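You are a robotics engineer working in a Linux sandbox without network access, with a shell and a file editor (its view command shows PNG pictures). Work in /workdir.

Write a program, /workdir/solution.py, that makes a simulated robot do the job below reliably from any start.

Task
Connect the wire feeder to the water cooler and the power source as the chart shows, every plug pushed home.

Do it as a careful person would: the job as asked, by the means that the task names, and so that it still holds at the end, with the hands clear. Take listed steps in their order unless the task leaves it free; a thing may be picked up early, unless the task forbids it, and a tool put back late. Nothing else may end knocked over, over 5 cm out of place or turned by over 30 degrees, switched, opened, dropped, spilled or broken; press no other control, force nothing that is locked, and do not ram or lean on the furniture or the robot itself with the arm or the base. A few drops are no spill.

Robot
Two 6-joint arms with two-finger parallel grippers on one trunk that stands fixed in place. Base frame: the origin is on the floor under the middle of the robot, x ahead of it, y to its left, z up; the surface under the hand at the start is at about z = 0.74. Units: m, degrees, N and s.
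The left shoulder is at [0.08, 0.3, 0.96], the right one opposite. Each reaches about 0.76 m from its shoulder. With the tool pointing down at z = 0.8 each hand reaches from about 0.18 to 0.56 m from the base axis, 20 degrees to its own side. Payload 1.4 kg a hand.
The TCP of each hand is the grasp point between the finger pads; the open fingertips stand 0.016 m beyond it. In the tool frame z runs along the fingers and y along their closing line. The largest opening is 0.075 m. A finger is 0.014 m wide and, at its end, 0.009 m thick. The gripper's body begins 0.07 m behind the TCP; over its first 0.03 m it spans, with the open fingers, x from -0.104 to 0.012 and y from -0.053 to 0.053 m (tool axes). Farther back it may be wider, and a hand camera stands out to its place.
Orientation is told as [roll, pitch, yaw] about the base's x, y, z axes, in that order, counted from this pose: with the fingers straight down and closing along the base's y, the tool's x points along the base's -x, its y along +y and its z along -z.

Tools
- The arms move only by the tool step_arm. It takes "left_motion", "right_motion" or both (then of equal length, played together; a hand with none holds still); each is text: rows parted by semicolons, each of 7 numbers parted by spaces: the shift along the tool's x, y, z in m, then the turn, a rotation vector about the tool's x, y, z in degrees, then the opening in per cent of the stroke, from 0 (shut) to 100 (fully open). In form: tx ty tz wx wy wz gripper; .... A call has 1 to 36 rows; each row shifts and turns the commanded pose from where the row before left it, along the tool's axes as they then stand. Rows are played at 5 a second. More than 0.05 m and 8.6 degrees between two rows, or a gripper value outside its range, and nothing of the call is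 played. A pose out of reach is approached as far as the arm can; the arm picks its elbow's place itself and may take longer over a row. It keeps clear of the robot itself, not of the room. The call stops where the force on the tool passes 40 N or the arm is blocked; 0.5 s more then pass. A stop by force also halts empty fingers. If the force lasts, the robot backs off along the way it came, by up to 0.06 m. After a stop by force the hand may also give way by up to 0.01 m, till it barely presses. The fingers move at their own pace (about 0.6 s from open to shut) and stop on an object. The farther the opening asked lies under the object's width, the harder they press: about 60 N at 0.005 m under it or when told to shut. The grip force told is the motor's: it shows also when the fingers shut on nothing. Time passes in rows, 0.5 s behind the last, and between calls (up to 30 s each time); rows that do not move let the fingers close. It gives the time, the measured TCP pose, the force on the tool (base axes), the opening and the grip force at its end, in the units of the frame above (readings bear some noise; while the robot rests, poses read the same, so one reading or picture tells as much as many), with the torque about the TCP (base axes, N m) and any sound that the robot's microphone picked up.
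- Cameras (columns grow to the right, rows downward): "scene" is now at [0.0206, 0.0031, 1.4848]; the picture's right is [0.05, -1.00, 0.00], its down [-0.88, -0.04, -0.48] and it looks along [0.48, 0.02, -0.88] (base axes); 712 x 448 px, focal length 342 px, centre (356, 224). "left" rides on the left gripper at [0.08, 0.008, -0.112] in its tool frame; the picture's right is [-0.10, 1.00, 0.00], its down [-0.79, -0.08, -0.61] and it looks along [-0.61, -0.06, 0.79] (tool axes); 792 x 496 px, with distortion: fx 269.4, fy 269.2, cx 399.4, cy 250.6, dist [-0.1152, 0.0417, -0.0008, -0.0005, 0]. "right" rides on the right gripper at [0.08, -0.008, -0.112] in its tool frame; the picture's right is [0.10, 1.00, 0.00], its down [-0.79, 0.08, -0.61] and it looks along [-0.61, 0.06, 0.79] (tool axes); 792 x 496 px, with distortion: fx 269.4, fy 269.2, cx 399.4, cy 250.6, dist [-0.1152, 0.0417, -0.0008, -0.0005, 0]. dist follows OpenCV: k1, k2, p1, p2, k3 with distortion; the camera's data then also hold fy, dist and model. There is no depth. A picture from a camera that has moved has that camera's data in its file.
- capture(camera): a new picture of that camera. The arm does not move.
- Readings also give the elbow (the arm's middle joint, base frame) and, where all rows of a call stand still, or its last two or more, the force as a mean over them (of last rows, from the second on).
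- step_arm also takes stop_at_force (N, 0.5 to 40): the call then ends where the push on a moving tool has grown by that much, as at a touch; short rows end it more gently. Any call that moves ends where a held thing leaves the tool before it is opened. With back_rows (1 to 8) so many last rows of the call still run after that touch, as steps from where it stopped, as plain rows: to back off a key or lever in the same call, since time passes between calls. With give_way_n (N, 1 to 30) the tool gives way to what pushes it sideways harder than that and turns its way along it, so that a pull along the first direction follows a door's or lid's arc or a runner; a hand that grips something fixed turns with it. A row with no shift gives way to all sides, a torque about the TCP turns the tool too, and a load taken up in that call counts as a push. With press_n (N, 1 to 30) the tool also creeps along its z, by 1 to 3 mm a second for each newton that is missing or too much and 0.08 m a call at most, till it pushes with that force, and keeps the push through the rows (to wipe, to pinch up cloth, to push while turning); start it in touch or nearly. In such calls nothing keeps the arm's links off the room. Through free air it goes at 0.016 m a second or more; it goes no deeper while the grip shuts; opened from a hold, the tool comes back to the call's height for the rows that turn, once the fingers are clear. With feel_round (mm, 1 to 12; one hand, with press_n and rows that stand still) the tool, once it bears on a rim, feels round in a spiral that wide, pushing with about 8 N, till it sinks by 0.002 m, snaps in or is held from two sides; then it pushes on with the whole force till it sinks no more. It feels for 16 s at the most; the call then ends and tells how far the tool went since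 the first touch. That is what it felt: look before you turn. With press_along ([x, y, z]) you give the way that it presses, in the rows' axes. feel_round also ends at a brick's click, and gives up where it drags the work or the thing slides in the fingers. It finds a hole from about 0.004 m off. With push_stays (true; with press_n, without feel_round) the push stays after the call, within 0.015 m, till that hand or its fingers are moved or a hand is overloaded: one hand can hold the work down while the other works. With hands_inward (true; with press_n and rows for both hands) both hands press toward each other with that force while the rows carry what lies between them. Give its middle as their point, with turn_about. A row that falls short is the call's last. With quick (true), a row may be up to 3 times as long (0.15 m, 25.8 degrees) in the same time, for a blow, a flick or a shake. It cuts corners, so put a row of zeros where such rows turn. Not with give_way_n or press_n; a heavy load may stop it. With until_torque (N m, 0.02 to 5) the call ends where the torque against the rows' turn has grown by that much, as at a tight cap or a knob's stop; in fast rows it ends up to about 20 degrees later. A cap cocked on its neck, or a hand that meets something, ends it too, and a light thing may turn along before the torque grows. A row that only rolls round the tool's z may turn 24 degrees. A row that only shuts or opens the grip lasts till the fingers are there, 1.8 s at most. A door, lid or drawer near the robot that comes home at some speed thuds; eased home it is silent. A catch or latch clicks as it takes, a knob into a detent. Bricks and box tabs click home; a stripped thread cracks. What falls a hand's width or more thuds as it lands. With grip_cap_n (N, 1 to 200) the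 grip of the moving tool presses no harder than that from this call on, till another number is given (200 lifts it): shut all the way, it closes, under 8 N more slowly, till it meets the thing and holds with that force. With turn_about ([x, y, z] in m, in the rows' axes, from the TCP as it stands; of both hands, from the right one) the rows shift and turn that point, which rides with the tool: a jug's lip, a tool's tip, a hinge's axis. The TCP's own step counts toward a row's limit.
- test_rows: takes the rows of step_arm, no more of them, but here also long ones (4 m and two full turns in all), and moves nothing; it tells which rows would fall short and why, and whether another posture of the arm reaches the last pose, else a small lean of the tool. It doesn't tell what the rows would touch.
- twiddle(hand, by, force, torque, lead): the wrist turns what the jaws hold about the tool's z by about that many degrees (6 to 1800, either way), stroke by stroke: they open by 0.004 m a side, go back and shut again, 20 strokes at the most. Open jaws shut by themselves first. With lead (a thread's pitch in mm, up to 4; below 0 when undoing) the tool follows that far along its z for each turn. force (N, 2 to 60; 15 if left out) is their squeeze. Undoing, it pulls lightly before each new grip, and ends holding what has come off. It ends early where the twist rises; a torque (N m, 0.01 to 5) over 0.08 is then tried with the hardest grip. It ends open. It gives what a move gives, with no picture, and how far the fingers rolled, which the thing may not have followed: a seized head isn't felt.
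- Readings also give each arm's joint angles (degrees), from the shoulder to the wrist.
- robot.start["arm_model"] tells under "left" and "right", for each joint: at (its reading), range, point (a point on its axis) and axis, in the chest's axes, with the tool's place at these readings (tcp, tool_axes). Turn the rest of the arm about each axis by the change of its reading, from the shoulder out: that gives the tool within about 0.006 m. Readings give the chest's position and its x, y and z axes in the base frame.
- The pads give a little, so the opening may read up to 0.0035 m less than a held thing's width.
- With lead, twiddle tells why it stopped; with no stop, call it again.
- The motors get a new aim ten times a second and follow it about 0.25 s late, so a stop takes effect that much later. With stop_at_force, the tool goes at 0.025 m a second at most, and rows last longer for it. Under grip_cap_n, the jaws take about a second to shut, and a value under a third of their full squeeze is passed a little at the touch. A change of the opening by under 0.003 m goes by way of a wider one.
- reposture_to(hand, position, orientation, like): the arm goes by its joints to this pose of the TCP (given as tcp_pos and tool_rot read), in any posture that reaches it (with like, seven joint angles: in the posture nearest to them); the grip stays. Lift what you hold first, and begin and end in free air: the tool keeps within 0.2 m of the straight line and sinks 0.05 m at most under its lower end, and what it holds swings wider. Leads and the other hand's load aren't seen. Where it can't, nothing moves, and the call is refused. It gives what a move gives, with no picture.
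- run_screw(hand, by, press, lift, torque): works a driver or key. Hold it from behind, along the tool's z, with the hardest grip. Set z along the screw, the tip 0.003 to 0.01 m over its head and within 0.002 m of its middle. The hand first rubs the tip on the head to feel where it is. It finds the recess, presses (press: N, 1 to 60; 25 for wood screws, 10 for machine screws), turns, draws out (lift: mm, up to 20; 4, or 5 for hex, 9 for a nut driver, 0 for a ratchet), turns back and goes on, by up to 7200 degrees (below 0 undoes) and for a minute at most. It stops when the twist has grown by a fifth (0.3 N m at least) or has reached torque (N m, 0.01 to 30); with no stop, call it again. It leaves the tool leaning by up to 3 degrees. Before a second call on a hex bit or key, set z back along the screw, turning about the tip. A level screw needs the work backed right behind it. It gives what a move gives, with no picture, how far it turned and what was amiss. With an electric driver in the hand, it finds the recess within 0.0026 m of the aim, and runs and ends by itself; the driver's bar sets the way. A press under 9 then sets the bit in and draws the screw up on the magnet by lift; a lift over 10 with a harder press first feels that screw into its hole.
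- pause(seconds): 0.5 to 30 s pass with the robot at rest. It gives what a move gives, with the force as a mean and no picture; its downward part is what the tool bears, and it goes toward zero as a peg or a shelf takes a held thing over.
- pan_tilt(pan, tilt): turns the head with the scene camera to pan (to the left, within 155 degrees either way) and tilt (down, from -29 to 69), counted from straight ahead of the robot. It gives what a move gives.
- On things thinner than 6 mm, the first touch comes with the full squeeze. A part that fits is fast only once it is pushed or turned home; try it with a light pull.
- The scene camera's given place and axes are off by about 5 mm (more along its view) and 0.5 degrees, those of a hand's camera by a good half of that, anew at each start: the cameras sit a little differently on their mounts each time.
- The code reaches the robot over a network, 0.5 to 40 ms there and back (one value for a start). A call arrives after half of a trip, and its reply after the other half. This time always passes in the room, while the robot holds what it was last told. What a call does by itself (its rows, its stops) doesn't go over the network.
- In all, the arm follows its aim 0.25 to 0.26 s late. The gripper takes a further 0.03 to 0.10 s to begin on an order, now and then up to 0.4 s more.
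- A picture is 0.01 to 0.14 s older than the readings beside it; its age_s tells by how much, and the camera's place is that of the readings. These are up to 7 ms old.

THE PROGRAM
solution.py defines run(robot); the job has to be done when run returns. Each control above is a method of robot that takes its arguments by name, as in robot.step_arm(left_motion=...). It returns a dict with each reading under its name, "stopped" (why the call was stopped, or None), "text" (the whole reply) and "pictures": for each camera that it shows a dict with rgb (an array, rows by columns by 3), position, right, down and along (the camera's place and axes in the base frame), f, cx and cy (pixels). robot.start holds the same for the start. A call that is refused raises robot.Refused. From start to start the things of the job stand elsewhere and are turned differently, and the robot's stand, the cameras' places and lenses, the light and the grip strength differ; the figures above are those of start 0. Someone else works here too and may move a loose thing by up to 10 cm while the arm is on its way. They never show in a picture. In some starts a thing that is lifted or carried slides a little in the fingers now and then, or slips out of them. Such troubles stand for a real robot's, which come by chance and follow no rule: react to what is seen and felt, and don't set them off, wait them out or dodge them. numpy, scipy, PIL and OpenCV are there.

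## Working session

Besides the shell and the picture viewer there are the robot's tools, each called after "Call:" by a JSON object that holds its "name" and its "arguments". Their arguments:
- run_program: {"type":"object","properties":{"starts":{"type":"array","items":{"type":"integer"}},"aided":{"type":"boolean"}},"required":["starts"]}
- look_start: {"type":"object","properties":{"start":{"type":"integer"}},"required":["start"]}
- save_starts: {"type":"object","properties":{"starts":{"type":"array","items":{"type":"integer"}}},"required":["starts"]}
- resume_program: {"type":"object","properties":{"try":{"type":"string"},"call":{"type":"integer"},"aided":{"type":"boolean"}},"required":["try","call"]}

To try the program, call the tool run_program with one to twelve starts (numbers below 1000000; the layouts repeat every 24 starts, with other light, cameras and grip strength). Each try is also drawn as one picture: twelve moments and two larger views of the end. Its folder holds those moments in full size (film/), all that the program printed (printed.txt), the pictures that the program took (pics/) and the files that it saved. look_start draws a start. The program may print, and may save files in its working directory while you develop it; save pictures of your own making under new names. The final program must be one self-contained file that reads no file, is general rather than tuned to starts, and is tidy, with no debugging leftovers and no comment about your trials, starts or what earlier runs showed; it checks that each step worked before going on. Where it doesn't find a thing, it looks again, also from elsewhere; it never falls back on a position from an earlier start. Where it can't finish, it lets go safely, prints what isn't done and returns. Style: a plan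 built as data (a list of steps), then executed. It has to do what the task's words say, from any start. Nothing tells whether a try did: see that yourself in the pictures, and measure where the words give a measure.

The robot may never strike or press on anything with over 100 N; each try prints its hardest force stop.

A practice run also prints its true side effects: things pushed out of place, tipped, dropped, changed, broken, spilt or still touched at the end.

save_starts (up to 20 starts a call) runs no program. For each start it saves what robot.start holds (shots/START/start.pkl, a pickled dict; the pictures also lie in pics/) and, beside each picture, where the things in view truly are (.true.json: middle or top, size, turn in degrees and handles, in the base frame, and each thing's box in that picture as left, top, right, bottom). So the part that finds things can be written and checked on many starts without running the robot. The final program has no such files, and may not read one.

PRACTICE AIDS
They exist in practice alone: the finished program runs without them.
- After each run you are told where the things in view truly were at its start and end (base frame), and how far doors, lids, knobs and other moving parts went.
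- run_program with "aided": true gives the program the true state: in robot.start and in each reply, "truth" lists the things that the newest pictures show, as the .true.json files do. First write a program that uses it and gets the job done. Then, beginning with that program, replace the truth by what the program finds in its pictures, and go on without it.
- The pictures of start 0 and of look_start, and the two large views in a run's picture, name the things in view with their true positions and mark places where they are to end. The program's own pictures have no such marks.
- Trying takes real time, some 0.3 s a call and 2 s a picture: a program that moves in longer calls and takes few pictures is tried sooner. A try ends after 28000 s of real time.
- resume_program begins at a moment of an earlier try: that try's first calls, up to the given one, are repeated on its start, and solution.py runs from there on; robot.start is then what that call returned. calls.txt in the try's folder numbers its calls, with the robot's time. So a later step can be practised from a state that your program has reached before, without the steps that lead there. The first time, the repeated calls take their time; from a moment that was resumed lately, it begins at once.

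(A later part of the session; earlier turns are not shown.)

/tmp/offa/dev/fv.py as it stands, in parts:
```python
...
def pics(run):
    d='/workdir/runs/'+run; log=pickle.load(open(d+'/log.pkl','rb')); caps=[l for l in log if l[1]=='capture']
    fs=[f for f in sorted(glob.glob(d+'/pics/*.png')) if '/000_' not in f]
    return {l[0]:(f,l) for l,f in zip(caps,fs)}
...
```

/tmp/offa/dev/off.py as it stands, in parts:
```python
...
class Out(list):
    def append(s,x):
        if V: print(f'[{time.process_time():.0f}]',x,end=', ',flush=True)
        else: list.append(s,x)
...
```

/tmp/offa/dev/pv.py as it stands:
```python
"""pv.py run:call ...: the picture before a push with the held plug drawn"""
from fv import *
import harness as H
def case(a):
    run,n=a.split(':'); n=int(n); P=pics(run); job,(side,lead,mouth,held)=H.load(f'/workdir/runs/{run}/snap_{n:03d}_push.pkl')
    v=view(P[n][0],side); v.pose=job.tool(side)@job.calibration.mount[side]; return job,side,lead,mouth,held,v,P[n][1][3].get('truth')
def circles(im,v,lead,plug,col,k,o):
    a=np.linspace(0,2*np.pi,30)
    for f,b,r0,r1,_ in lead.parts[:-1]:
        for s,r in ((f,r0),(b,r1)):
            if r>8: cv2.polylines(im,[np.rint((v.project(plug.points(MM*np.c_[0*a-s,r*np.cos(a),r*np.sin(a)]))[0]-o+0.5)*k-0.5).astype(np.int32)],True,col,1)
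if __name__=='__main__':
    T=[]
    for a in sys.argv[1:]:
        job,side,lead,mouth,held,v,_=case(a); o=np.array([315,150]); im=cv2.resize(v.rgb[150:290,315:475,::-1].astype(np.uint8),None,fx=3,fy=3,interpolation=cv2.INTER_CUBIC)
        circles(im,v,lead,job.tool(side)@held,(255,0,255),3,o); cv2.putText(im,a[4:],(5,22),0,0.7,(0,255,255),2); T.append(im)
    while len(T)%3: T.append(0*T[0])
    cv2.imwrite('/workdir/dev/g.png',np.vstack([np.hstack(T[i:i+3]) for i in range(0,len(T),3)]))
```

```bash
cd /workdir; python3 dev/sm.py '030*' | cut -c1-900
```

```text
##### 030_start10
black 25s: [10] L~f 23/+14@89 s34 flip m2 0.80 hoist takeR18.... (m0.86) ^-3.8 letgo takeL41.. (m0.81) ^-0.8 pushLf59 roll-15 ok x4 pushRp97 roll35 ok x8
green 246s: [143] L~f 10/+15@95 s28 flip l40 m-1 0.73 hoist takeR150..... (m0.78) ^-3.2 letgo takeL175..... (m0.71) ^0.2 pushLf198 ok x3 pushRp230 ok x2
grey 431s: [257] L~f 18/+23@95 s28 m3 0.55 hoist takeR265.. !!269 the plug does not hang where it should; hoist takeR271... (m0.23) !!283 the plug does not hang still; hoist takeR286... (m0.10) !!" hoist takeR302.. (m-0.01) !!" hoist takeR315... (m0.26) ^-12.0 !!332 the plug does not lie right between the fingers; hoist takeR336.. (m0.29) ^-7.6 !!" hoist takeR355... (m0.32) ^-12.0 !!" hoist takeR375.. (m0.23) !!385 the plug does not hang still; hoist takeR388.. (m0.16) !!" hoist takeR401.. (m0.26) ^-12.0 !!416 the plug does not lie right between the fingers; hoist takeR420... (m0.18) !!432 the plug does not hang still; hoist takeR435.. (m0.08) !!" hoist takeR448.. (m0.16) !!" hoist takeR461... (m0.25) !!" hoist takeR477.. (m0.00) !!" down [499] L~f 17/+47@87 s28 flip m3 0.53 hoist takeR507... (m0.51) ^-12.0 !!524 the plug does not lie right between the fingers; hoist takeR528.. (m0.57) ^
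red 1040s: [556] L~c 7/+30@79 s28 r-15 m-1 0.64 down
blue 1067s: [570] R~f 15/-37@-106 s28 m3 0.27 hoist takeL578.. (m0.60) ^0.4 letgo takeR596..... (m0.73) ^-2.2 !!618 the right arm fell short; letgo !!620 the left arm fell short; letgo !!" letgo !!" letgo takeR627.. (m0.72) ^-0.8 !!643 the right arm fell short; letgo !!645  row 16 (left hand): the arm was blocked (arm ne; letgo !!646 the right arm fell short; letgo !!648 the left arm fell short; letgo !!649 the right arm fell short; letgo !!651 the left arm fell short; letgo takeR655... (m0.73) ^0.0 !!673 the right arm fell short; letgo !!675 the left arm fell short; letgo takeR679.... (m0.75) ^-1.0 pushRf700 ok x2 pushLc730 ok x1
red 1421s: [757] L~c 17/+48@92 s28 flip m3 0.78 hoist takeR765.. (m0.79) ^-1.4 letgo takeL783... (m0.69) ^-0.6 pushRf803 ok x1 pushLc825 ok x1
grey 1579s: [847] L~f 13/+47@81 s28 m3 0.59 hoist takeR855.... (m0.33) ^-12.0 !!874 the plug does not lie right between the fingers; hoist takeR878.. (m0.32) ^-12.0 !!"
##### 030_start2
black 23s: [10] L~f 21/+26@86 s34 flip m2 0.89 hoist takeR17.... (m0.38) ^-3.0 letgo takeL39...... (m0.83) ^-5.8 pushLf65 roll-15 ok x1 pushRp90 roll35 ok x1
green 197s: [120] R~p 12/-41@-90 s28 m3 0.74 hoist takeL129........ (m0.84) ^-0.6 letgo takeR159....... (m0.85) ^-3.0 pushLf187 ok x1 pushRp212 ok x2
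grey 388s: [239] L~f 18/+12@89 s28 flip m3 0.81 hoist takeR247.... (m0.71) ^-12.0 !!264 the plug does not lie right between the fingers; hoist takeR268.. (m0.80) ^-12.0 !!" hoist takeR287.. (m0.73) ^-12.0 !!" hoist takeR306.. (m0.72) ^-12.0 !!" hoist takeR324.. (m0.72) ^-12.0 !!" hoist takeR343.. (m0.76) ^-12.0 !!" hoist takeR362.. (m0.79) ^-12.0 !!" hoist takeR380.. (m0.76) ^-6.8 !!" hoist takeR398.. (m0.76) ^-12.0 !!" hoist takeR416.. (m0.77) ^-12.0 !!" hoist takeR434.. (m0.74) ^-12.0 !!" hoist takeR453.. (m0.77) ^-12.0 !!" hoist takeR472.. (m0.78) ^-12.0 !!" hoist takeR491.. (m0.76) ^-11.8 !!" hoist takeR509.. (m0.77) ^-12.0 !!" hoist takeR527.. (m0.79) ^-12.0 !!" hoist takeR547. !!549 the plug does not hang where it should; hoist takeR552... (m0.73) ^-12.0 !!569 the plug does not lie right between the fingers; hoist takeR573.. (m0.72) ^-12.0 !!" down
red 1078s: [601] L~c 13/+27@86 s28 flip m3 0.82 down !!609  row 1 (left hand): the held thing left the tool; !!609 !! The red lead has slipped out of the left hand;
blue 1098s: [612] L~c 2/+40@94 s28 l-20 m2 0.67 hoist takeR620.. (m0.76) ^-1.8 letgo takeL639...... (m0.71) ^-11.8 !!662 the plug does not lie right between the fingers; hoist takeL666.. (m0.72) ^-0.4 pushRf683 ok x1 pushLc708 ok x2
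red 1301s: [735] L~c 13/+24@89 s80 flip m0 0.32 hoist !!742  row 10 (left hand):  40 N ; hoist takeR746..... (m0.83) ^-1.2 letgo takeL769. !!771 the plug does not hang where it should; hoist takeL774. !!" hoist takeL779. !!" hoist takeL784. !!" hoist takeL788. !!" hoist takeL792. !!" down THUD, THUD [811] NOHOLD !!811 the red lead is not in view and in reach; [818] NOHOLD !!"
grey 1550s: [819] L~f 19/+44@101 s28 m3 0.76 hoist takeR827.... (m0.73) ^-12.0 !!845 the plug does not lie right between the fingers;
##### 030_start20
black 23s: [10] R~p 26/-27@-89 s34 m2 0.80 hoist takeL18..... (m0.84) ^-2.0 letgo takeR43....... (m0.87) ^0.6 !!70 the right arm fell short; letgo takeL74.... (m0.79) ^-0.8 pushLf96 ok x1 pushRp123 roll35 ok x2
green 248s: [152] L~f 11/+15@94 s28 flip r15 m-1 0.66 hoist takeR160.... (m0.78) ^-1.2 letgo takeL183...... (m0.62) ^-1.0 pushLf208 ok x5 pushRp245 roll5 ok x1
grey 436s: [268] L~f 21/+22@92 s28 flip m3 0.55 !!273  row 1 (left hand):  40 N ; [277] L~f 20/+16@102 s86 flip m-0 0.58 hoist takeR284........ (m0.57) ^-12.0 !!311 the plug does not lie right between the fingers; hoist takeR316....... (m0.53) ^-12.0 !!" hoist takeR345... (m0.33) ^-12.0 !!" hoist takeR367.. (m0.50) ^-3.8 letgo takeL386. !!388 the plug does not hang where it should; hoist takeL390. !!" hoist takeL394. !!" hoist takeL398. !!" hoist takeL402. !!" hoist takeL406. !!" down [419] R~p 19/-48@-88 s28 m3 0.62 hoist takeL427. !!" hoist takeL431. !!" hoist takeL435. !!" hoist takeL439. !!" hoist takeL443. !!" down
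red 893s: [456] L~c 14/+32@91 s28 m3 0.62 down
blue 920s: [476] L~c -1/+46@75 s80 m0 0.00 !!481 the fingers did not close on it alone; [491] L~c -1/+41@85 s128 l-20 m-3 0.00 high4 hoist takeR499. !!501 the plug does not hang where it should; down [512] R~f 17/+6@-40 s44 flip m2 0.46 hoist takeL519.. !!523 the hanging plug is out of reach; hoist takeL526. !!528 the plug does not hang where it should; hoist takeL530.. (m0.20) !!540 the plug does not hang still; hoist takeL544. !!546 the plug does not hang where it should; hoist !!548  row 8 (right hand):  81 N ; down !!550  row 2 (right hand):  77 N ; down !!552  row 3 (right hand):  84 N ; down !!554  row 3 (right hand):  77 N ; down !!556  row 2 (right hand):  77 N ; down !!558  row 2 (right hand):  82 N ; down !!560  row 2 (right hand):  85 N ; down !!562  row 2 (right hand):  82 N ; down !!564  row 2 (right hand):  87 N ; down !!566  row 2 (right hand):  78 N ; down !!568  row 2 (r
red 1221s: [575] L~c 16/+45@90 s28 l20 m2 0.66 hoist takeR583... (m0.78) ^0.2 letgo takeL604. !!606 the plug does not hang where it should; hoist takeL608. !!" hoist takeL612. !!" hoist takeL616. !!" hoist takeL620. !!" hoist takeL624. !!" down THUD, THUD THUD [643] NOHOLD !!643 the red lead is not in view and in reach; [650] NOHOLD !!"
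grey 1429s: [651] R~p 22/-51@-85 s28 m3 0.56 hoist takeL659. !!661 the plug does not hang where it should; hoist takeL663. !!" hoist takeL667. !!" hoist takeL671. !!" hoist takeL675. !!" down [688] L~f 22/-0@103 s28 flip m2 0.70 hoist takeR697..... (m0.55) ^-12.0 !!718 the plug does not lie right between the fingers;
##### 030_start22
black 23s: [10] R~p 9/-3@-59 s190 flip m-10 0.34 hoist takeL17.... (m0.56) ^-2.8 letgo SHORT takeR39....... SHORT (m0.68) ^-2.4 pushLf67 ok x1 pushRp93 roll40 ok x1
green 199s: [119] R~p 9/-41@-74 s28 m3 0.74 hoist takeL128.. (m0.60) ^-1.4 letgo takeR147..... (m0.56) ^-2.6 pushLf171 ok x3 pushRp203 ok x1
grey 367s: [225] L~f 14/+7@60 s28 flip m3 0.54 hoist takeR233... (m0.40) ^-12.0 !!250 the plug does not lie right between the fingers; hoist takeR255... (m0.50) ^-12.0 !!" hoist takeR277.. (m0.44) ^-12.0 !!" hoist takeR297.. (m0.46) ^-12.0 !!" hoist takeR317.... (m0.59) ^-12.0 !!" hoist takeR341.. (m0.45) ^-12.0 !!" hoist takeR361.. (m0.61) ^-12.0 !!" hoist takeR381... (m0.59) ^-7.6 !!" hoist takeR403... (m0.49) ^-12.0 !!" hoist takeR425.. (m0.45) ^-5.6 letgo takeL443. !!445 the plug does not hang where it should; hoist takeL448. !!" hoist takeL453. !!" hoist takeL458. !!" hoist takeL463. !!" hoist takeL468. !!" down [481] L~f 24/-2@97 s28 flip m3 0.66 hoist takeR489... (m0.59) ^-12.0 !!506 the plug does not lie right between the fingers; down
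red 1016s: [519] L~c 16/+4@77 s28 m1 0.61 down
blue 1044s: [533] L~c 15/+36@107 s28 m3 0.41 hoist takeR541.. (m0.59) ^-1.6 letgo takeL560..... (m0.58) ^-1.6 pushRf584 roll10 ok x2 pushLc615 ok x2
red 1214s: [643] L~c 25/+35@95 s80 m0 0.73 hoist takeR651.. (m0.52) ^0.6 letgo takeL670..... (m0.43) ^-1.6 pushRf693 ok x5 pushLc730 !!771 the plug did not find the socket; x10 down [780] L~c 22/+35@86 s92 m-1 0.66 down [794] L~c 25/+30@82 s104 m-4 0.65 high5 down [808] L!c 20/+38@79 m-1 0.63 high11 down [822] L~c 20/+42@85 s28 m3 0.65 down [836] L~c 22/+28@109 s152 m-5 0.68 high6 down
##### 030_start4
black 23s: [10] L~f 24/+20@85 s34 flip m2 0.84 hoist takeR17.... (m0.86) ^-2.6 letgo SHORT takeL40... (m0.81) ^-3.2 pushLf59 roll-15 ok x1 pushRp88 roll40 !!129 the plug did not find the socket; x10 down [138] R!p 19/-48@-77 m12 0.66 pushRp146 roll35 ok x1
green 287s: [172] L~f 3/+13@85 s28 flip r30 m-15 0.76 high8 !!177 the fingers did not close on it alone; [181] L~f 3/+13@80 s28 flip l20 r30 m-12 0.82 high10 !!" [190] R~p 3/+11@76 s44 l20 r-30 m-17 0.82 high12 !!" [199] L~f 6/-2@76 s176 flip l20 r15 m-23 0.84 blind high4 hoist takeR206. !!208 the plug does not hang where it should; hoist takeR211. !!" hoist takeR216. !!" hoist takeR220. !!" hoist takeR225. !!" down [239] L~f 6/+8@77 s92 flip r15 m-4 0.77 hoist takeR247....... (m0.70) ^-0.8 letgo takeL276.. (m0.72) ^-0.8 pushLf292 ok x2 pushRp319 ok x2
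grey 665s: [345] L~f 20/+9@92 s28 flip m3 0.66 hoist takeR353.. (m0.55) ^-12.0 !!368 the plug does not lie right between the fingers; hoist takeR372.. (m0.54) ^-12.0 !!" hoist takeR391.. (m0.49) ^-12.0 !!" hoist takeR409.. (m0.34) !!422 the fingers did not close on it alone; hoist takeR426.. (m0.44) ^-12.0 !!440 the plug does not lie right between the fingers; hoist takeR444.. (m0.54) ^-12.0 !!" hoist takeR463.. (m0.54) ^-4.2 letgo takeL482. !!484 the plug does not hang where it should; hoist takeL486. !!" hoist takeL490. !!" hoist takeL494. !!" hoist takeL498. !!" hoist takeL502. !!" down [515] L~f 24/+4@88 s28 flip m3 0.60 hoist takeR523... (m0.53) ^-6.6 !!540 the plug does not lie right between the fingers; hoist takeR544.. (m0.44) ^-12.0 !!" hoist takeR563.. (m0.47) ^-6.4 !!" hoist takeR582.. (m0.32) ^-12.0 !!" down
red 1191s: [608] L~c 17/+28@98 s80 m-3 0.72 high8 down
blue 1218s: [622] R~f 19/+32@-100 s28 flip l40 m1 0.60 hoist takeL629.. (m0.69) ^-2.0 letgo takeR648... (m0.75) ^-0.8 pushRf668 ok x4 pushLc701 !!740 the plug did not find the socket; x10 down [749] L!c 14/+46@73 m14 0.65 pushLc757 ok x3
red 1506s: [789] L~c 5/+53@84 s36 flip l-20 m2 0.68 high14 !!794 the fingers did not close on it alone; [798] L~c 5/+53@83 s36 flip l-20 m2 0.73 high17 !!" [807] L~c 7/+40@71 s164 m-14 0.72 high5 hoist takeR815.. (m0.77) ^-0.6 letgo takeL833..... (m0.70) ^-3.6 pushRf857 ok x1
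##### 030_start5
black 24s: [10] L~f 24/+20@90 s34 flip m2 0.86 hoist takeR18... (m0.89) ^4.6 letgo takeL38.... (m0.78) ^0.0 pushLf60 roll-5 ok x8 pushRp110 roll45 !!155 the plug did not find the socket; x10 down [164] R!p 15/-47@-74 m13 0.67 pushRp172 roll35 ok x1
green 332s: [193] R~p 11/-25@-93 s80 flip m-3 0.46 hoist takeL202.... (m0.72) ^-1.2 letgo takeR225.... (m0.77) ^0.4 pushLf247 ok x9 pushRp297 roll5 !!348 the plug did not click home; x9 down [357] R!p 23/-33@-73 m14 0.63 pushRp365 roll5 !!407 the plug did not find the socket; x10 down [416] R!p 26/-33@-86 r-7 m12 0.60 high4 !!422 !! The green lead has slipped out of the right h; [425] R!p 27/-33@-89 r-15 m11 0.54 high5 pushRp433 roll5 !!473 the plug did not find the socket; x10 down [482] R!p 23/-34@-73 m14 0.58 pushRp490 roll10 !!" x10 down [540] R~p 27/-35@-86 s28 r-15 m-1 0.67 down [554] R~p 23/-35@-75 s28 m3 0.69 down
grey 988s: [568] R~p 18/-41@-88 s28 m3 0.58 hoist takeL576. !!578 the plug does not hang where it should; hoist takeL580. !!" hoist takeL584. !!" hoist takeL588. !!" hoist takeL592. !!" down [605] R~p 19/-47@-87 s28 m3 0.60 hoist takeL613. !!" hoist takeL617. !!" hoist takeL621. !!" hoist takeL625. !!" hoist takeL629. !!" down [642] R~p 23/-47@-89 s28 m3 0.66 hoist takeL650. !!" hoist takeL654. !!" hoist takeL658. !!" hoist takeL662. !!" hoist takeL666. !!" down
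red 1363s: [679] L~c 18/+33@93 s28 m3 0.75 !!684  row 1 (left hand):  40 N ; [688] R~f 17/-17@-87 s28 m3 0.59 down
blue 1410s: [702] L~c 10/+19@95 s28 flip r15 m-1 0.54 hoist takeR710.. (m0.75) ^-2.4 letgo takeL729.. (m0.61) ^-0.2 pushRf746 ok x1 pushLc773 ok x9
red 1611s: [822] R~f 24/-46@-95 s28 m3 0.64 hoist takeL831.... (m0.65) ^-0.4 letgo takeR854...... (m0.74) ^-0.6 pushRf880 ok x2
```

```bash
cd /workdir; cat dev/pv.py dev/fv.py dev/hk.py dev/mc.py dev/off.py
```

```text
"""pv.py run start:call ...: the picture before a push with the held plug drawn (magenta believed, yellow at the true centre)"""
from fv import *
import harness as H
def case(run,n):
    P=pics(run); job,(side,lead,mouth,held)=H.load(f'/workdir/runs/{run}/snap_{n:03d}_push.pkl')
    v=view(P[n][0],side); v.pose=job.tool(side)@job.calibration.mount[side]; return job,side,lead,mouth,held,v,P[n][1][3].get('truth')
def circles(im,v,lead,plug,col,k,o):
    a=np.linspace(0,2*np.pi,30)
    for f,b,r0,r1,_ in lead.parts[:-1]:
        for s,r in ((f,r0),(b,r1)):
            if r>8.6: cv2.polylines(im,[np.rint((v.project(plug.points(MM*np.c_[0*a-s,r*np.cos(a),r*np.sin(a)]))[0]-o+0.5)*k-0.5).astype(np.int32)],True,col,1)
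if __name__=='__main__':
    T=[]
    for a in sys.argv[2:]:
        s,n=a.split(':'); job,side,lead,mouth,held,v,tr=case(f'{sys.argv[1]}_start{s}',int(n)); o=np.array([345,170]); im=cv2.resize(v.rgb[170:280,345:445,::-1].clip(0,255).astype(np.uint8),None,fx=4,fy=4,interpolation=cv2.INTER_CUBIC)
        im=(255*(im/255)**0.7).astype(np.uint8); p=job.tool(side)@held; circles(im,v,lead,p,(255,0,255),4,o); col=job.holds[side].colour
        c=p.at-p.ahead*lead.length/2; t=min((t for t in tr if t['name']==col+' plug'),key=lambda t:np.linalg.norm(t['centre']-c))
        d=(np.array(t['centre'])-c)@p.axes; d[0]=0; circles(im,v,lead,p.moved(p.axes@d),(0,255,255),4,o)
        cv2.putText(im,f"{a} {side[0]} z{d[2]*1e3:.1f} t{t['tilt']} {np.arcsin(p.ahead[2])/DEG:.0f}",(5,22),0,0.7,(0,255,255),2); T.append(im)
    while len(T)%4: T.append(0*T[0])
    cv2.imwrite('/workdir/dev/g.png',np.vstack([np.hstack(T[i:i+4]) for i in range(0,len(T),4)]))
"""fv.py run calls...: hanging fits drawn on their pictures"""
import sys; sys.path.insert(0,'/workdir/dev')
import glob,json,pickle,sol
from sol import *
from PIL import Image
def pics(run):
    d='/workdir/runs/'+run; log=pickle.load(open(d+'/log.pkl','rb')); caps=[l for l in log if l[1]=='capture']
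    fs=[f for f in sorted(glob.glob(d+'/pics/*.png')) if '/000_' not in f]
    return {l[0]:(f,l) for l,f in zip(caps,fs)}
def view(f,cam):
    j=json.load(open(f[:-3]+'json')); j['rgb']=np.array(Image.open(f).convert('RGB')); return View(cam,j)
def draw(im,v,lead,plug,col):
    aside=unit(np.cross(plug.ahead,v.pose.at-plug.at))
    for a,b,r0,r1,_ in lead.parts:
        p=np.array([plug.at-MM*s*plug.ahead+MM*r*aside for s,r in ((a,r0),(b,r1),(b,-r1),(a,-r0))]); cv2.polylines(im,[np.rint(v.project(p)[0]).astype(np.int32)],True,col,1)
if __name__=='__main__':
    P=pics(sys.argv[1]); T=[]
    for n in map(int,sys.argv[2:]):
        colour,guess,plug,pose,cam,mount,tool=pickle.load(open(f'/workdir/runs/{sys.argv[1]}/fit_{n:03d}.pkl','rb'))[:7]
        v=view(P[n][0],cam); v.pose=pose; im=v.rgb[...,::-1].astype(np.uint8).copy()
        draw(im,v,LEADS[colour],guess,(0,255,255)); draw(im,v,LEADS[colour],plug,(255,0,255)); im=im[:,150:650].copy()
        cv2.putText(im,str(n),(5,22),0,0.7,(0,255,255),2); T.append(im)
    while len(T)%3: T.append(0*T[0])
    cv2.imwrite('/workdir/dev/g.png',np.vstack([np.hstack(T[i:i+3]) for i in range(0,len(T),3)]))
"""hk.py run start:call...: where a quasi-static cable passes each hand's camera along a logged two-hand move"""
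from fv import *
import harness as H
from scipy.optimize import minimize
N=22
def rod(a,b,L,x0=None):
    h=L/N; EI=0.105**3*0.8
    if x0 is None:
        t=np.linspace(0,1,N+1)[:,None]; arm=0.75*(L-0.7*np.linalg.norm(a.at-b.at))
        x0=(a.at+t*t*(3-2*t)*(b.at-a.at)+3*t*(1-t)*arm*((1-t)*a.ahead+t*b.ahead))[1:-1]
    def f(x):
        p=np.vstack([a.at-h*a.ahead,a.at,x.reshape(-1,3),b.at,b.at-h*b.ahead]); g=np.zeros_like(p)
        c=p[2:]-2*p[1:-1]+p[:-2]; k=np.ones((len(c),1))*EI/h**3; k[[0,-1]]*=2; E=0.5*(k*c*c).sum(); g[2:]+=k*c; g[1:-1]-=2*k*c; g[:-2]+=k*c
        d=np.diff(p[1:-1],axis=0); l=np.linalg.norm(d,axis=1); K=3000; E+=0.5*K*((l-h)**2).sum(); u=K*((l-h)/l)[:,None]*d; g[2:-1]+=u; g[1:-2]-=u
        E+=h*p[2:-2,2].sum(); g[2:-2,2]+=h
        return E*1e3,g[2:-2].ravel()*1e3
    r=minimize(f,x0.ravel(),jac=True,method='L-BFGS-B',options=dict(maxiter=1500,ftol=1e-13)); x=r.x.reshape(-1,3)
    return np.vstack([a.at,x,b.at]),x
def rows(read,text):
    out=[read]
    for r in text.split(';'):
        v=np.array(r.split(),float); out.append(out[-1].nudged(np.r_[v[:3],v[3:6]*DEG]))
    return out
def rd(r,side): return Pose(np.array(r[side+'_tcp_pos']),Rotation.from_euler('xyz',r[side+'_tool_rot'],degrees=True).as_matrix()@np.diag([-1.,1,-1]))
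def passing(hold,tool,p):
    s=tool@hold.in_hand; q=s.inverse().points(p); c=s.inverse().points(tool.points([(0.085,0,-0.118)]))[0]
    if c[0]>0 or c[2]>0.05: return None
    i=np.argmax(q[:,0]<c[0])
    if i==0: return (99,-99)
    w=(c[0]-q[i-1,0])/(q[i,0]-q[i-1,0]); return tuple(np.rint((q[i-1]+w*(q[i]-q[i-1])-c)[1:]*1e3).astype(int))
if __name__=='__main__':
  for a in sys.argv[2:]:
    s,n=a.split(':'); n=int(n); d=f'/workdir/runs/{sys.argv[1]}_start{s}'; log=pickle.load(open(d+'/log.pkl','rb'))
    job,_=H.load([f for f in sorted(glob.glob(d+'/snap_*step.pkl')) if int(f.split('snap_')[1][:3])<n][-1]); x=None; out={s:[] for s in SIDES}
    for k in (n,n+1):
        prev=[l for l in log if l[0]<k and 'left_tcp_pos' in l[3]][-1][3]; kw=[l for l in log if l[0]==k][0][2]
        if 'left_motion' not in kw or 'right_motion' not in kw: continue
        R={s:[job.calibration.true_tool(s,t) for t in rows(rd(prev,s),kw[s+'_motion'])] for s in SIDES}
        for i in range(len(R['left'])):
            o=[job.holds[s].outlet(R[s][i]@job.holds[s].in_hand) for s in SIDES]; p,x=rod(*o,job.cable,x)
            if i%2==0:
                for s,pp in zip(SIDES,(p,p[::-1])):
                    r=passing(job.holds[s],R[s][i],pp)
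                    if r: out[s].append('%d,%d'%r)
        for s in SIDES: out[s].append('|')
    print(a,job.holds['left'].colour)
    for s in SIDES:
        if len(out[s])>2: print('   ',s[0],' '.join(out[s]))
"""mc.py run start:call ... : montage of the pictures taken at those calls (or the last before)"""
from fv import *
T=[]; A=[a for a in sys.argv[1:] if a[0]!='-']; full='-w' in sys.argv
for a in A[1:]:
    s,n=a.split(':'); P=pics(f'{A[0]}_start{s}'); k=max(k for k in P if k<=int(n)); im=cv2.imread(P[k][0])
    if 'scene' in P[k][0]: im=cv2.resize(im[90:350,160:550],(600,400),interpolation=cv2.INTER_CUBIC)
    elif full: im=cv2.resize(im,(600,400),interpolation=cv2.INTER_AREA)
    else: im=im[:400,96:696].copy()
    cv2.putText(im,f'{s}:{k}',(5,22),0,0.7,(0,255,255),2); T.append(im)
while len(T)%3: T.append(0*T[0])
cv2.imwrite('/workdir/dev/g.png',np.vstack([np.hstack(T[i:i+3]) for i in range(0,len(T),3)]))
"""offline: the whole job with ideal arms and a follow-the-leader rope. off.py [-v] starts"""
import sys; sys.path.insert(0,'/workdir/dev')
from e1 import *
import sol, harness as H, pickle, time, re
V='-v' in sys.argv; HO='-h' in sys.argv
STEP=0.01
class FB:
    def __init__(s,W): s.W=W; s.im={}; s.found={}
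    def plugs(s,lead):
        c=[k for k in LEADS if LEADS[k] is lead][0]; return [(s.W.plug(c,e),0.7) for e in (0,1) if (c,e) not in s.W.fixed]
    def sighting(s,lead,plug,match):
        c=[k for k in LEADS if LEADS[k] is lead][0]; r=s.W.rope[c]
        if np.linalg.norm(r[0]-plug.at[:2])>0.01: r=r[::-1]
        on=np.arange(lead.pin+0.014,lead.length-0.004,0.008); behind=np.r_[on,lead.length+SPINE_STEP*np.arange(1,37)]
        S=np.arange(len(r))*STEP; f=lambda b:np.stack([np.interp(b,S,r[:,0]),np.interp(b,S,r[:,1])],-1)
        p=f(behind); d=f(behind-0.01)-f(behind+0.01)
        p[:len(on)]=plug.at[:2]-on[:,None]*plug.ahead[:2]; d[:len(on)]=plug.ahead[:2]
        return Sighting(plug,match,level(p[:,0],p[:,1],TABLE+np.where(behind<lead.length,lead.radius,lead.cable_radius),np.arctan2(d[:,1],d[:,0])),behind,np.ones(len(behind),bool),s)
    def lost_ends(s,lead): return []
    def shows(s,look,points):
        if look not in s.im:
            im=-np.ones((1000,1000),np.float32)
            for c in LEADS:
                if LEADS[c].look==look: cv2.polylines(im,[np.rint(s.W.rope[c]*500+[200,500]).astype(np.int32)],False,1.0,5)
            s.im[look]=im
        return sample(s.im[look],points[...,:2]*500+[200,500])
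    clutter=Bench.clutter; ends=Bench.ends
class World:
    def __init__(s,n,job):
        T={}
        for cam in('scene','left','right'):
            for t in truth(n,cam): T[(t['name'],tuple(np.round(t.get('centre',[0]),2)))]=t
        F=job.calibration.panel('feeder'); s.rope={}; s.fixed={}
        for c,l in LEADS.items():
            ps=sorted([np.array(k[1][:2]) for k in T if k[0]==c+' plug'],key=lambda p:-p@F.axes[:2,1])
            if len(ps)<2: ps=[ps[0]+0.52*F.axes[:2,1],ps[0]]
            m=(ps[0]+ps[-1])/2; d=unit(ps[-1]-ps[0]); N=round((CABLE_LENGTH+2*l.length)/STEP)+1
            s.rope[c]=m+(np.arange(N)-(N-1)/2)[:,None]*STEP*d
    def fine(s,c): r=s.rope[c]; return np.vstack([r,(r[1:]+r[:-1])/2])
    def plug(s,c,e):
        r=s.rope[c][::1-2*e]; d=r[0]-r[6]; return level(*r[0],TABLE+LEADS[c].radius,np.arctan2(d[1],d[0]))
    def drag(s,c,e,spine,behind):
        r=s.rope[c][::1-2*e]; k=max(round(behind/STEP)+3,9)
        r[:k]=spine.at[:2]+(behind-np.arange(k)*STEP)[:,None]*unit(spine.ahead[:2])
        if (c,1-e) in s.fixed:
            a,b=r[k-1].copy(),r[-9].copy(); ta=unit(r[k-1]-r[k-2]); tb=unit(r[-8]-r[-9]); t=np.linspace(0,1,len(r)-9-k+2)[:,None]; L=len(t)*STEP*1.1
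            r[k-1:-8]=(2*t**3-3*t**2+1)*a+(t**3-2*t**2+t)*L*ta+(3*t**2-2*t**3)*b+(t**3-t**2)*L*tb
        else:
            for i in range(k,len(r)): r[i]=r[i-1]+STEP*unit(unit(r[i]-r[i-1])+0.15*unit(r[i-1]-r[i-2]))
class Out(list):
    def append(s,x):
        if V: print(f'[{time.process_time():.0f}]',x,end=', ',flush=True)
        else: list.append(s,x)
def run(n):
    class R: Refused=Exception
    r=R(); r.start=pickle.load(open(f'/workdir/shots/{n}/start.pkl','rb')); job=Job(r); H.JOB[0]=job; job.arms=list(SIDES)
    job.look('scene',r.start['pictures']['scene']); st=true_state(n); job.calibration.state[:9]=np.where(st!=0,st,job.calibration.state[:9]); W=World(n,job); out=Out(); B=job.body; rows=[0]
    for s in SIDES: B.read[s]=forward(s,PARKED)
    def play(paths,**k):
        for poses in zip(*paths.values()):
            rows[0]+=1
            for s,p in zip(paths,poses): B.read[s]=B.aim[s]=p
    B.play=play; cur=[None]
    def grip(s,o): B.grip[s]=o; B.opening[s]=o or 2*cur[0].radius-0.002
    B.set_grip=grip
    co=job.close_on
    def close(h,p): cur[0]=h; co(h,p); W.rope[h.colour]=W.rope[h.colour]*0+[2,2]+np.arange(len(W.rope[h.colour]))[:,None]*[0.01,0]
    job.close_on=close
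    job.look=lambda *a,**k:None; job.watch_hanging=lambda s,l,p:p; job.view=lambda s:None; sol.Sight=lambda v:type('S',(),{'rise_of':lambda *a:0})()
    sol.fit_hanging=lambda sights,lead,plug,doubt:(plug,plug@level(-lead.length,0,0,0),0.7)
    job.bench=lambda cam:FB(W)
    def aim(h): out.append(H.hs(h).split(' match')[0] if V else H.hs(h)[:2]); return h
    job.aim_again=aim
    def push(p): job.glide(p.side,p.tool_at(job.holds[p.side].lead.pin*INWARD/MM)); out.append('IN')
    Push.run=push
    go=job.go
    def go2(goals,**k):
        r0=rows[0]; t=time.process_time()
        try: go(goals)
        finally:
            if V and set(goals)&set(job.holds): out.append('>'+' '.join(H.ts(s,t) for s,t in goals.items())+f' #{rows[0]-r0}')
    job.go=go2
    pd=job.put_down
    def pd2(h):
        out.append('down'); pd(h); sp=job.tool(h.side)@h.in_hand; r=W.rope[h.colour]
        r[:]=sp.at[:2]+(h.behind-np.arange(len(r))*STEP)[:,None]*sp.ahead[:2]
    job.put_down=pd2
    for name in ('hoist','let_go','take_hanging'):
        def mk(name,f):
            def g(h): out.append(name[:4]); f(h)
            return g
        setattr(job,name,mk(name,getattr(job,name)))
    sol.MOVES=8; sol.print=lambda *a:out.append('!!'+a[0][-30:])
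    t=time.process_time()
    for a,*d in make_plan()[1:7]:
        out.append(('\n  ' if V else '| ')+d[0])
        getattr(job,a)(*d)
    print(n,len(job.seated),f'{time.process_time()-t:.0f}s rows {rows[0]}',(', ' if V else ' ').join(out),flush=True)
for n in sys.argv[1:]:
    if n[0]!='-': run(int(n))
```

```bash
cd /workdir; for d in runs/030_start*; do echo $d; grep -E "push|tips|== " $d/log.txt | sed 's/  */ /g' | awk '{ if ($3=="tips") {n=gsub(/\[/,"[")-1; s=$0; sub(/.*\[/,"[",s); sub(/:.*=/," =",s); print "    x" n, $4,$5, s} else if ($3=="==") {c=$4} else printf "%s %s", c, $0}' | cut -c1-170; done
```

```text
runs/030_start10
black [59 124s] push Lf roll -15 held [-0.1 0. 0.8] T(-2 -0.4 3.8) tilt 93    x4 rim 4.6 [-0.1 0.3 -2.8 =19.7]
black [97 177s] push Rp roll 35 held [ 0.6 0. -0.5] T(2 -1.2 -4.1) tilt 89    x8 rim -3.7 [1.1 -2.9 5.1 =15.4]
green [198 351s] push Lf roll 0 held [0.3 0. 0.1] T(0 -0.1 4.7) tilt 91    x3 rim -0.9 [0.3 -0.0 -0.8 =12.1]
green [230 395s] push Rp roll 0 held [-0.9 0. 0.2] T(0 -1.1 0.5) tilt 90    x2 rim -1.8 [0.5 -0.6 0.3 =12.4]
blue [700 1347s] push Rf roll 0 held [ 0.4 0. -1. ] T(-2 -0.4 3.7) tilt 90    x2 rim 3.2 [0.6 -0.8 -0.9 =11.2]
blue [730 1387s] push Lc roll 0 held [-0.6 0. -0.1] T(-3 -0.0 0.6) tilt 85    x1 rim 3.8 [2.4 0.4 1.0 =11.2]
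red [803 1521s] push Rf roll 0 held [-2.2 0. 1.4] T(1 0.7 1.8) tilt 89    x1 rim -0.8 [0.7 0.3 1.6 =11.1]
red [825 1552s] push Lc roll 0 held [ 0.4 0. -0.1] T(2 0.8 2.6) tilt 91    x1 rim -0.9 [0.3 0.1 0.5 =12.0]
runs/030_start2
black [65 129s] push Lf roll -15 held [-0.5 0. -0.6] T(2 0.5 -2.2) tilt 91    x1 rim -0.0 [0.6 2.6 0.2 =19.3]
black [90 162s] push Rp roll 35 held [ 0.6 0. -0.7] T(-13 0.5 -2.9) tilt 90    x1 rim 13.1 [1.1 -0.2 1.9 =17.2]
green [187 316s] push Lf roll 0 held [-0.2 0. 2.6] T(4 0.2 2.3) tilt 89    x1 rim -3.2 [0.3 2.2 0.8 =14.3]
green [212 349s] push Rp roll 0 held [0.4 0. 0.9] T(3 -0.9 0.2) tilt 96    x2 rim -4.6 [1.2 1.2 -0.6 =12.4]
blue [683 1230s] push Rf roll 0 held [-0.5 0. 0.6] T(1 -0.6 -1.9) tilt 89    x1 rim -1.7 [0.2 -0.7 1.0 =10.9]
blue [708 1264s] push Lc roll 0 held [-0.2 0. -1. ] T(-0 -0.9 3.0) tilt 89    x2 rim -1.7 [0.9 0.4 -0.7 =11.5]
runs/030_start20
black [96 176s] push Lf roll 0 held [-0.4 0. -0.2] T(2 0.9 2.7) tilt 91    x1 rim 0.4 [-0.9 2.3 0.1 =19.6]
black [123 212s] push Rp roll 35 held [ 0.7 0. -0.8] T(-2 1.3 3.2) tilt 90    x2 rim 1.0 [1.4 0.6 -1.0 =18.0]
green [208 352s] push Lf roll 0 held [0.3 0. 0. ] T(0 0.7 3.3) tilt 90    x5 rim 1.4 [0.4 3.5 -2.8 =13.6]
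green [245 407s] push Rp roll 5 held [0.2 0. 0.4] T(2 0.4 -0.1) tilt 89    x1 rim -2.1 [1.2 -1.0 2.0 =13.3]
runs/030_start22
black [67 136s] push Lf roll 0 held [-0.5 0. 0.2] T(2 -0.1 -0.6) tilt 88    x1 rim -0.3 [0.8 2.0 -0.2 =18.1]
black [93 169s] push Rp roll 40 held [0.2 0. 0.4] T(5 -0.9 -0.4) tilt 90    x1 rim -2.3 [1.4 -0.2 1.1 =17.6]
green [171 297s] push Lf roll 0 held [-0.9 0. 1.8] T(2 0.4 2.9) tilt 89    x3 rim -1.4 [0.3 0.9 -1.2 =12.1]
green [203 340s] push Rp roll 0 held [0.7 0. 0.9] T(4 0.3 -0.5) tilt 88    x1 rim -2.7 [0.8 0.6 0.6 =14.5]
blue [584 1135s] push Rf roll 10 held [-0.2 0. -0.6] T(-1 1.0 -0.1) tilt 93    x2 rim 3.8 [0.1 -1.8 -0.2 =12.9]
blue [615 1177s] push Lc roll 0 held [ 0.6 0. -0.1] T(-3 0.2 3.6) tilt 90    x2 rim -0.2 [1.0 0.8 0.4 =11.6]
red [693 1314s] push Rf roll 0 held [-0.6 0. -0.4] T(-4 1.0 1.6) tilt 90    x5 rim 6.2 [0.1 -1.0 -1.6 =11.4]
red [730 1369s] push Lc roll 0 held [-0.1 0. -1. ] T(0 -0.3 3.9) tilt 97    x10 rim -2.6 [1.0 -2.8 -0.8 =0.6]
runs/030_start4
black [59 120s] push Lf roll -15 held [-0.1 0. 0.4] T(-2 -0.5 2.9) tilt 94    x1 rim 2.4 [-1.6 1.0 -1.1 =18.9]
black [88 156s] push Rp roll 40 held [-0.2 0. 0.5] T(-0 -0.8 -2.5) tilt 80    x10 rim -1.2 [0.7 1.9 -3.2 =-0.1]
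black [146 254s] push Rp roll 35 held [-0.5 0. -0.5] T(1 -0.8 1.0) tilt 91    x1 rim -3.0 [1.0 1.2 0.8 =16.2]
green [292 595s] push Lf roll 0 held [ 0.2 0. -0.3] T(-0 0.8 3.9) tilt 89    x2 rim -1.7 [0.1 2.3 -1.1 =14.0]
green [319 632s] push Rp roll 0 held [-0.7 0. -0.4] T(2 -1.6 -0.4) tilt 92    x2 rim -4.8 [0.7 -0.9 -0.4 =13.1]
blue [668 1314s] push Rf roll 0 held [ 0. 0. -0.3] T(-4 -0.4 1.0) tilt 92    x4 rim 1.5 [0.5 -1.0 -1.2 =12.3]
blue [701 1361s] push Lc roll 0 held [ 0.2 0. -0.2] T(-6 -1.0 4.3) tilt 92    x10 rim 1.1 [0.6 3.3 5.7 =-0.0]
blue [757 1459s] push Lc roll 0 held [-1.8 0. -2.6] T(-3 -0.6 1.5) tilt 93    x3 rim -1.5 [0.9 -1.6 0.0 =10.7]
red [857 1644s] push Rf roll 0 held [-0.1 0. 0.3] T(-2 -0.5 -0.2) tilt 91    x1 rim -0.6 [0.2 -1.5 -0.2 =11.5]
runs/030_start5
black [60 128s] push Lf roll -5 held [-0.4 0. -0.7] T(0 -0.2 4.3) tilt 91    x8 rim 3.4 [-0.8 5.2 -2.6 =18.8]
black [110 202s] push Rp roll 45 held [-1. 0. 0.9] T(0 -0.2 7.0) tilt 93    x10 rim -0.0 [1.1 -3.5 1.8 =0.5]
black [172 305s] push Rp roll 35 held [ 1.2 0. -2.9] T(6 0.3 3.3) tilt 90    x1 rim -5.5 [0.6 0.8 0.8 =17.2]
green [247 441s] push Lf roll 0 held [-0.5 0. -0.7] T(-1 0.7 4.0) tilt 91    x9 rim 1.7 [0.5 2.0 -4.5 =13.6]
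green [297 518s] push Rp roll 5 held [-0.2 0. 1.3] T(-1 0.4 1.9) tilt 99    x9 rim 1.3 [0.5 -1.6 -4.1 =7.5]
green [365 633s] push Rp roll 5 held [ 2.7 0. -2.7] T(-2 1.2 9.2) tilt 114    x10 rim 3.8 [0.8 1.7 -5.8 =0.4]
green [433 752s] push Rp roll 5 held [ 1.2 0. -7.9] T(1 -0.4 5.0) tilt 101    x10 rim -0.4 [0.3 3.4 0.8 =0.1]
green [490 851s] push Rp roll 10 held [-1.2 0. -3.4] T(0 -0.6 4.3) tilt 99    x10 rim 0.2 [0.5 3.0 3.4 =0.2]
blue [746 1502s] push Rf roll 0 held [-1.1 0. -0.4] T(2 0.7 0.4) tilt 93    x1 rim -0.8 [0.1 -0.4 0.7 =10.8]
blue [773 1536s] push Lc roll 0 held [-0.7 0. -0.2] T(-3 -0.3 5.0) tilt 92    x9 rim 1.7 [0.8 -1.0 -2.4 =13.2]
red [880 1720s] push Rf roll 0 held [-0.4 0. 0.4] T(0 1.2 0.1) tilt 88    x2 rim 0.8 [1.0 -1.0 2.7 =11.5]
```

```bash
cd /workdir/dev; python3 pv.py 030 10:59 10:97 10:198 10:230 5:110 5:297 5:365 22:730 4:88 4:701 2:90 10:730
```

```text
(no output)
```

View /workdir/dev/g.png

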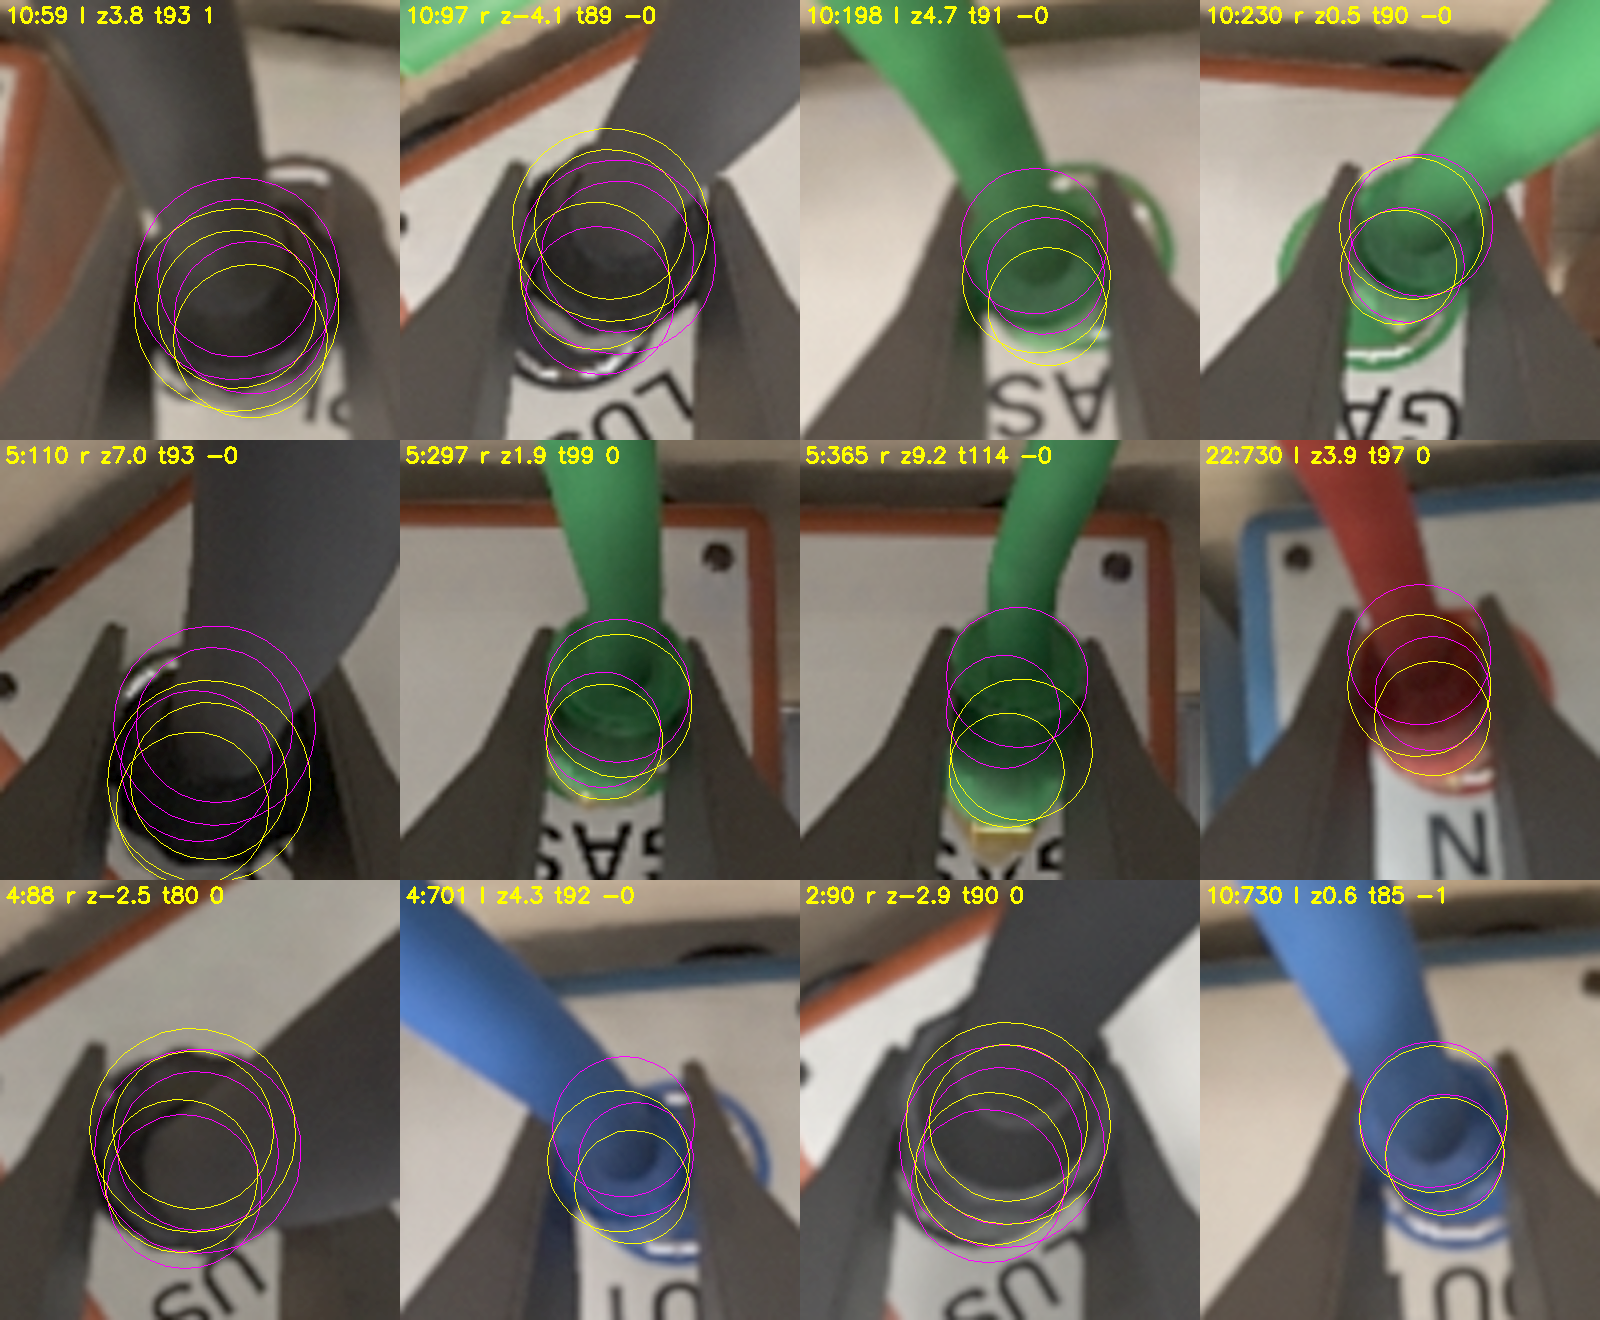

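```bash
cd /workdir; ls runs | sed 's/_start.*//' | uniq -c | tr '\n' ' '; for d in runs/02[0-9]_start*; do awk -v d=$d '/== /{c=$4} /push /{ if(c=="grey") print d,$0}' $d/log.txt; done 2>/dev/null | cut -c1-140 | tail -30
```

```text
      1 004       1 005       1 006       1 007       1 008       1 009       1 010       1 011       1 012       1 013       4 014       6 015       1 016       4 017       6 018       8 019       1 020       4 021       1 022       1 023      10 024       8 026       8 027       5 028       5 029       6 030 runs/024_start2 [371 818s] push Rp roll -5 held [-0.3  0.  -1.9] T(-7 -1.8 -2.1) tilt 90
runs/024_start3 [344 985s] push Lf roll 0 held [-0.6  0.  -5.6] T(-0 0.0 1.3) tilt 90
runs/024_start3 [371 1021s] push Rp roll -5 held [ 0.8  0.  -4.6] T(3 -1.1 0.6) tilt 91
runs/024_start4 [256 503s] push Lf roll -5 held [ 0.3  0.  -4.1] T(-1 -0.6 -0.9) tilt 90
runs/024_start4 [281 535s] push Rp roll -5 held [-0.5  0.  -2.8] T(-5 -2.5 2.4) tilt 80
runs/024_start4 [322 598s] push Rp roll -5 held [-0.5  0.  -3.7] T(-4 -1.6 -2.1) tilt 90
runs/024_start5 [451 979s] push Lf roll 0 held [-2.4  0.  -5.8] T(4 -0.3 1.5) tilt 90
runs/024_start5 [479 1018s] push Rp roll -5 held [ 0.6  0.  -3.2] T(1 -1.5 -0.7) tilt 91
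runs/024_start7 [297 552s] push Lf roll 0 held [ 0.1  0.  -5.9] T(3 0.2 1.8) tilt 90
runs/024_start7 [322 584s] push Rp roll -5 held [-0.7  0.  -5. ] T(1 -1.2 -0.4) tilt 92
runs/024_start9 [322 626s] push Lf roll 0 held [ 1.2  0.  -6.3] T(0 1.5 1.3) tilt 90
runs/024_start9 [348 661s] push Rp roll -5 held [-0.1  0.  -5.1] T(-0 -0.2 0.6) tilt 91
runs/027_start0 [157 356s] push Lf roll 0 held [-0.5  0.  -4.9] T(2 -0.1 0.9) tilt 90
runs/027_start0 [181 387s] push Rp roll -5 held [-1.1  0.  -3.2] T(-0 -0.6 -0.2) tilt 90
runs/027_start10 [265 526s] push Lf roll 0 held [-1.9  0.  -4.9] T(2 1.1 2.2) tilt 98
runs/027_start10 [299 575s] push Rp roll -5 held [ 1.8  0.  -4.3] T(-3 -1.4 3.5) tilt 80
runs/027_start10 [335 631s] push Rp roll -5 held [ 1.3  0.  -3.4] T(-1 -0.1 -0.3) tilt 90
runs/027_start11 [263 515s] push Lf roll 0 held [ 0.2  0.  -5.3] T(1 0.9 0.1) tilt 91
runs/027_start11 [289 549s] push Rp roll -5 held [-0.8  0.  -4.8] T(5 -0.3 1.2) tilt 92
runs/027_start11 [349 653s] push Rp roll -5 held [ 0.8  0.  -5.7] T(-0 0.6 2.5) tilt 87
runs/027_start2 [351 668s] push Lf roll 0 held [-0.3  0.  -5. ] T(-1 -0.7 0.5) tilt 90
runs/027_start2 [377 702s] push Rp roll -5 held [ 0.   0.  -3.3] T(-2 -1.7 1.3) tilt 86
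runs/027_start20 [274 543s] push Lf roll 0 held [-0.7  0.  -7.7] T(2 1.0 4.7) tilt 91
runs/027_start20 [301 581s] push Rp roll -5 held [-0.3  0.  -5.2] T(2 0.8 1.1) tilt 90
runs/027_start3 [231 444s] push Lf roll 0 held [-0.7  0.  -5. ] T(-2 -1.0 0.5) tilt 90
runs/027_start3 [257 477s] push Rp roll -5 held [-0.1  0.  -3.9] T(3 -2.7 -0.5) tilt 90
runs/027_start4 [278 571s] push Lf roll -5 held [-0.4  0.  -4.5] T(-2 -0.2 -1.3) tilt 91
runs/027_start4 [300 601s] push Rp roll -5 held [ 1.9  0.  -3.7] T(-1 -2.5 -0.3) tilt 92
runs/027_start5 [340 639s] push Lf roll 0 held [-1.1  0.  -6.4] T(-2 -0.8 0.9) tilt 90
runs/027_start5 [366 673s] push Rp roll -5 held [ 0.9  0.  -4.7] T(-0 -1.5 0.1) tilt 91
```

```bash
cd /workdir/dev; cat > pg.py <<'E'
from fv import *
T=[]
for a in sys.argv[1:]:
    r,s,n=a.split(':'); P=pics(f'{r}_start{s}'); im=cv2.imread(P[int(n)][0])[140:330,310:480]; im=cv2.resize(im,None,fx=2.3,fy=2.3,interpolation=cv2.INTER_CUBIC)
    cv2.putText(im,a,(5,22),0,0.7,(0,255,255),2); T.append(im)
while len(T)%4: T.append(0*T[0])
cv2.imwrite('g.png',np.vstack([np.hstack(T[i:i+4]) for i in range(0,len(T),4)]))
E
python3 pg.py 027:0:157 027:10:265 027:10:299 027:2:351 027:2:377 027:20:274 027:4:278 027:5:366
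```

```text
Traceback (most recent call last):
  File "/workdir/dev/pg.py", line 4, in <module>
    r,s,n=a.split(':'); P=pics(f'{r}_start{s}'); im=cv2.imread(P[int(n)][0])[140:330,310:480]; im=cv2.resize(im,None,fx=2.3,fy=2.3,interpolation=cv2.INTER_CUBIC)
                          ~~~~^^^^^^^^^^^^^^^^^
  File "/workdir/dev/fv.py", line 7, in pics
    d='/workdir/runs/'+run; log=pickle.load(open(d+'/log.pkl','rb')); caps=[l for l in log if l[1]=='capture']
                                            ~~~~^^^^^^^^^^^^^^^^^^^
FileNotFoundError: [Errno 2] No such file or directory: '/workdir/runs/027_start0/log.pkl'
```

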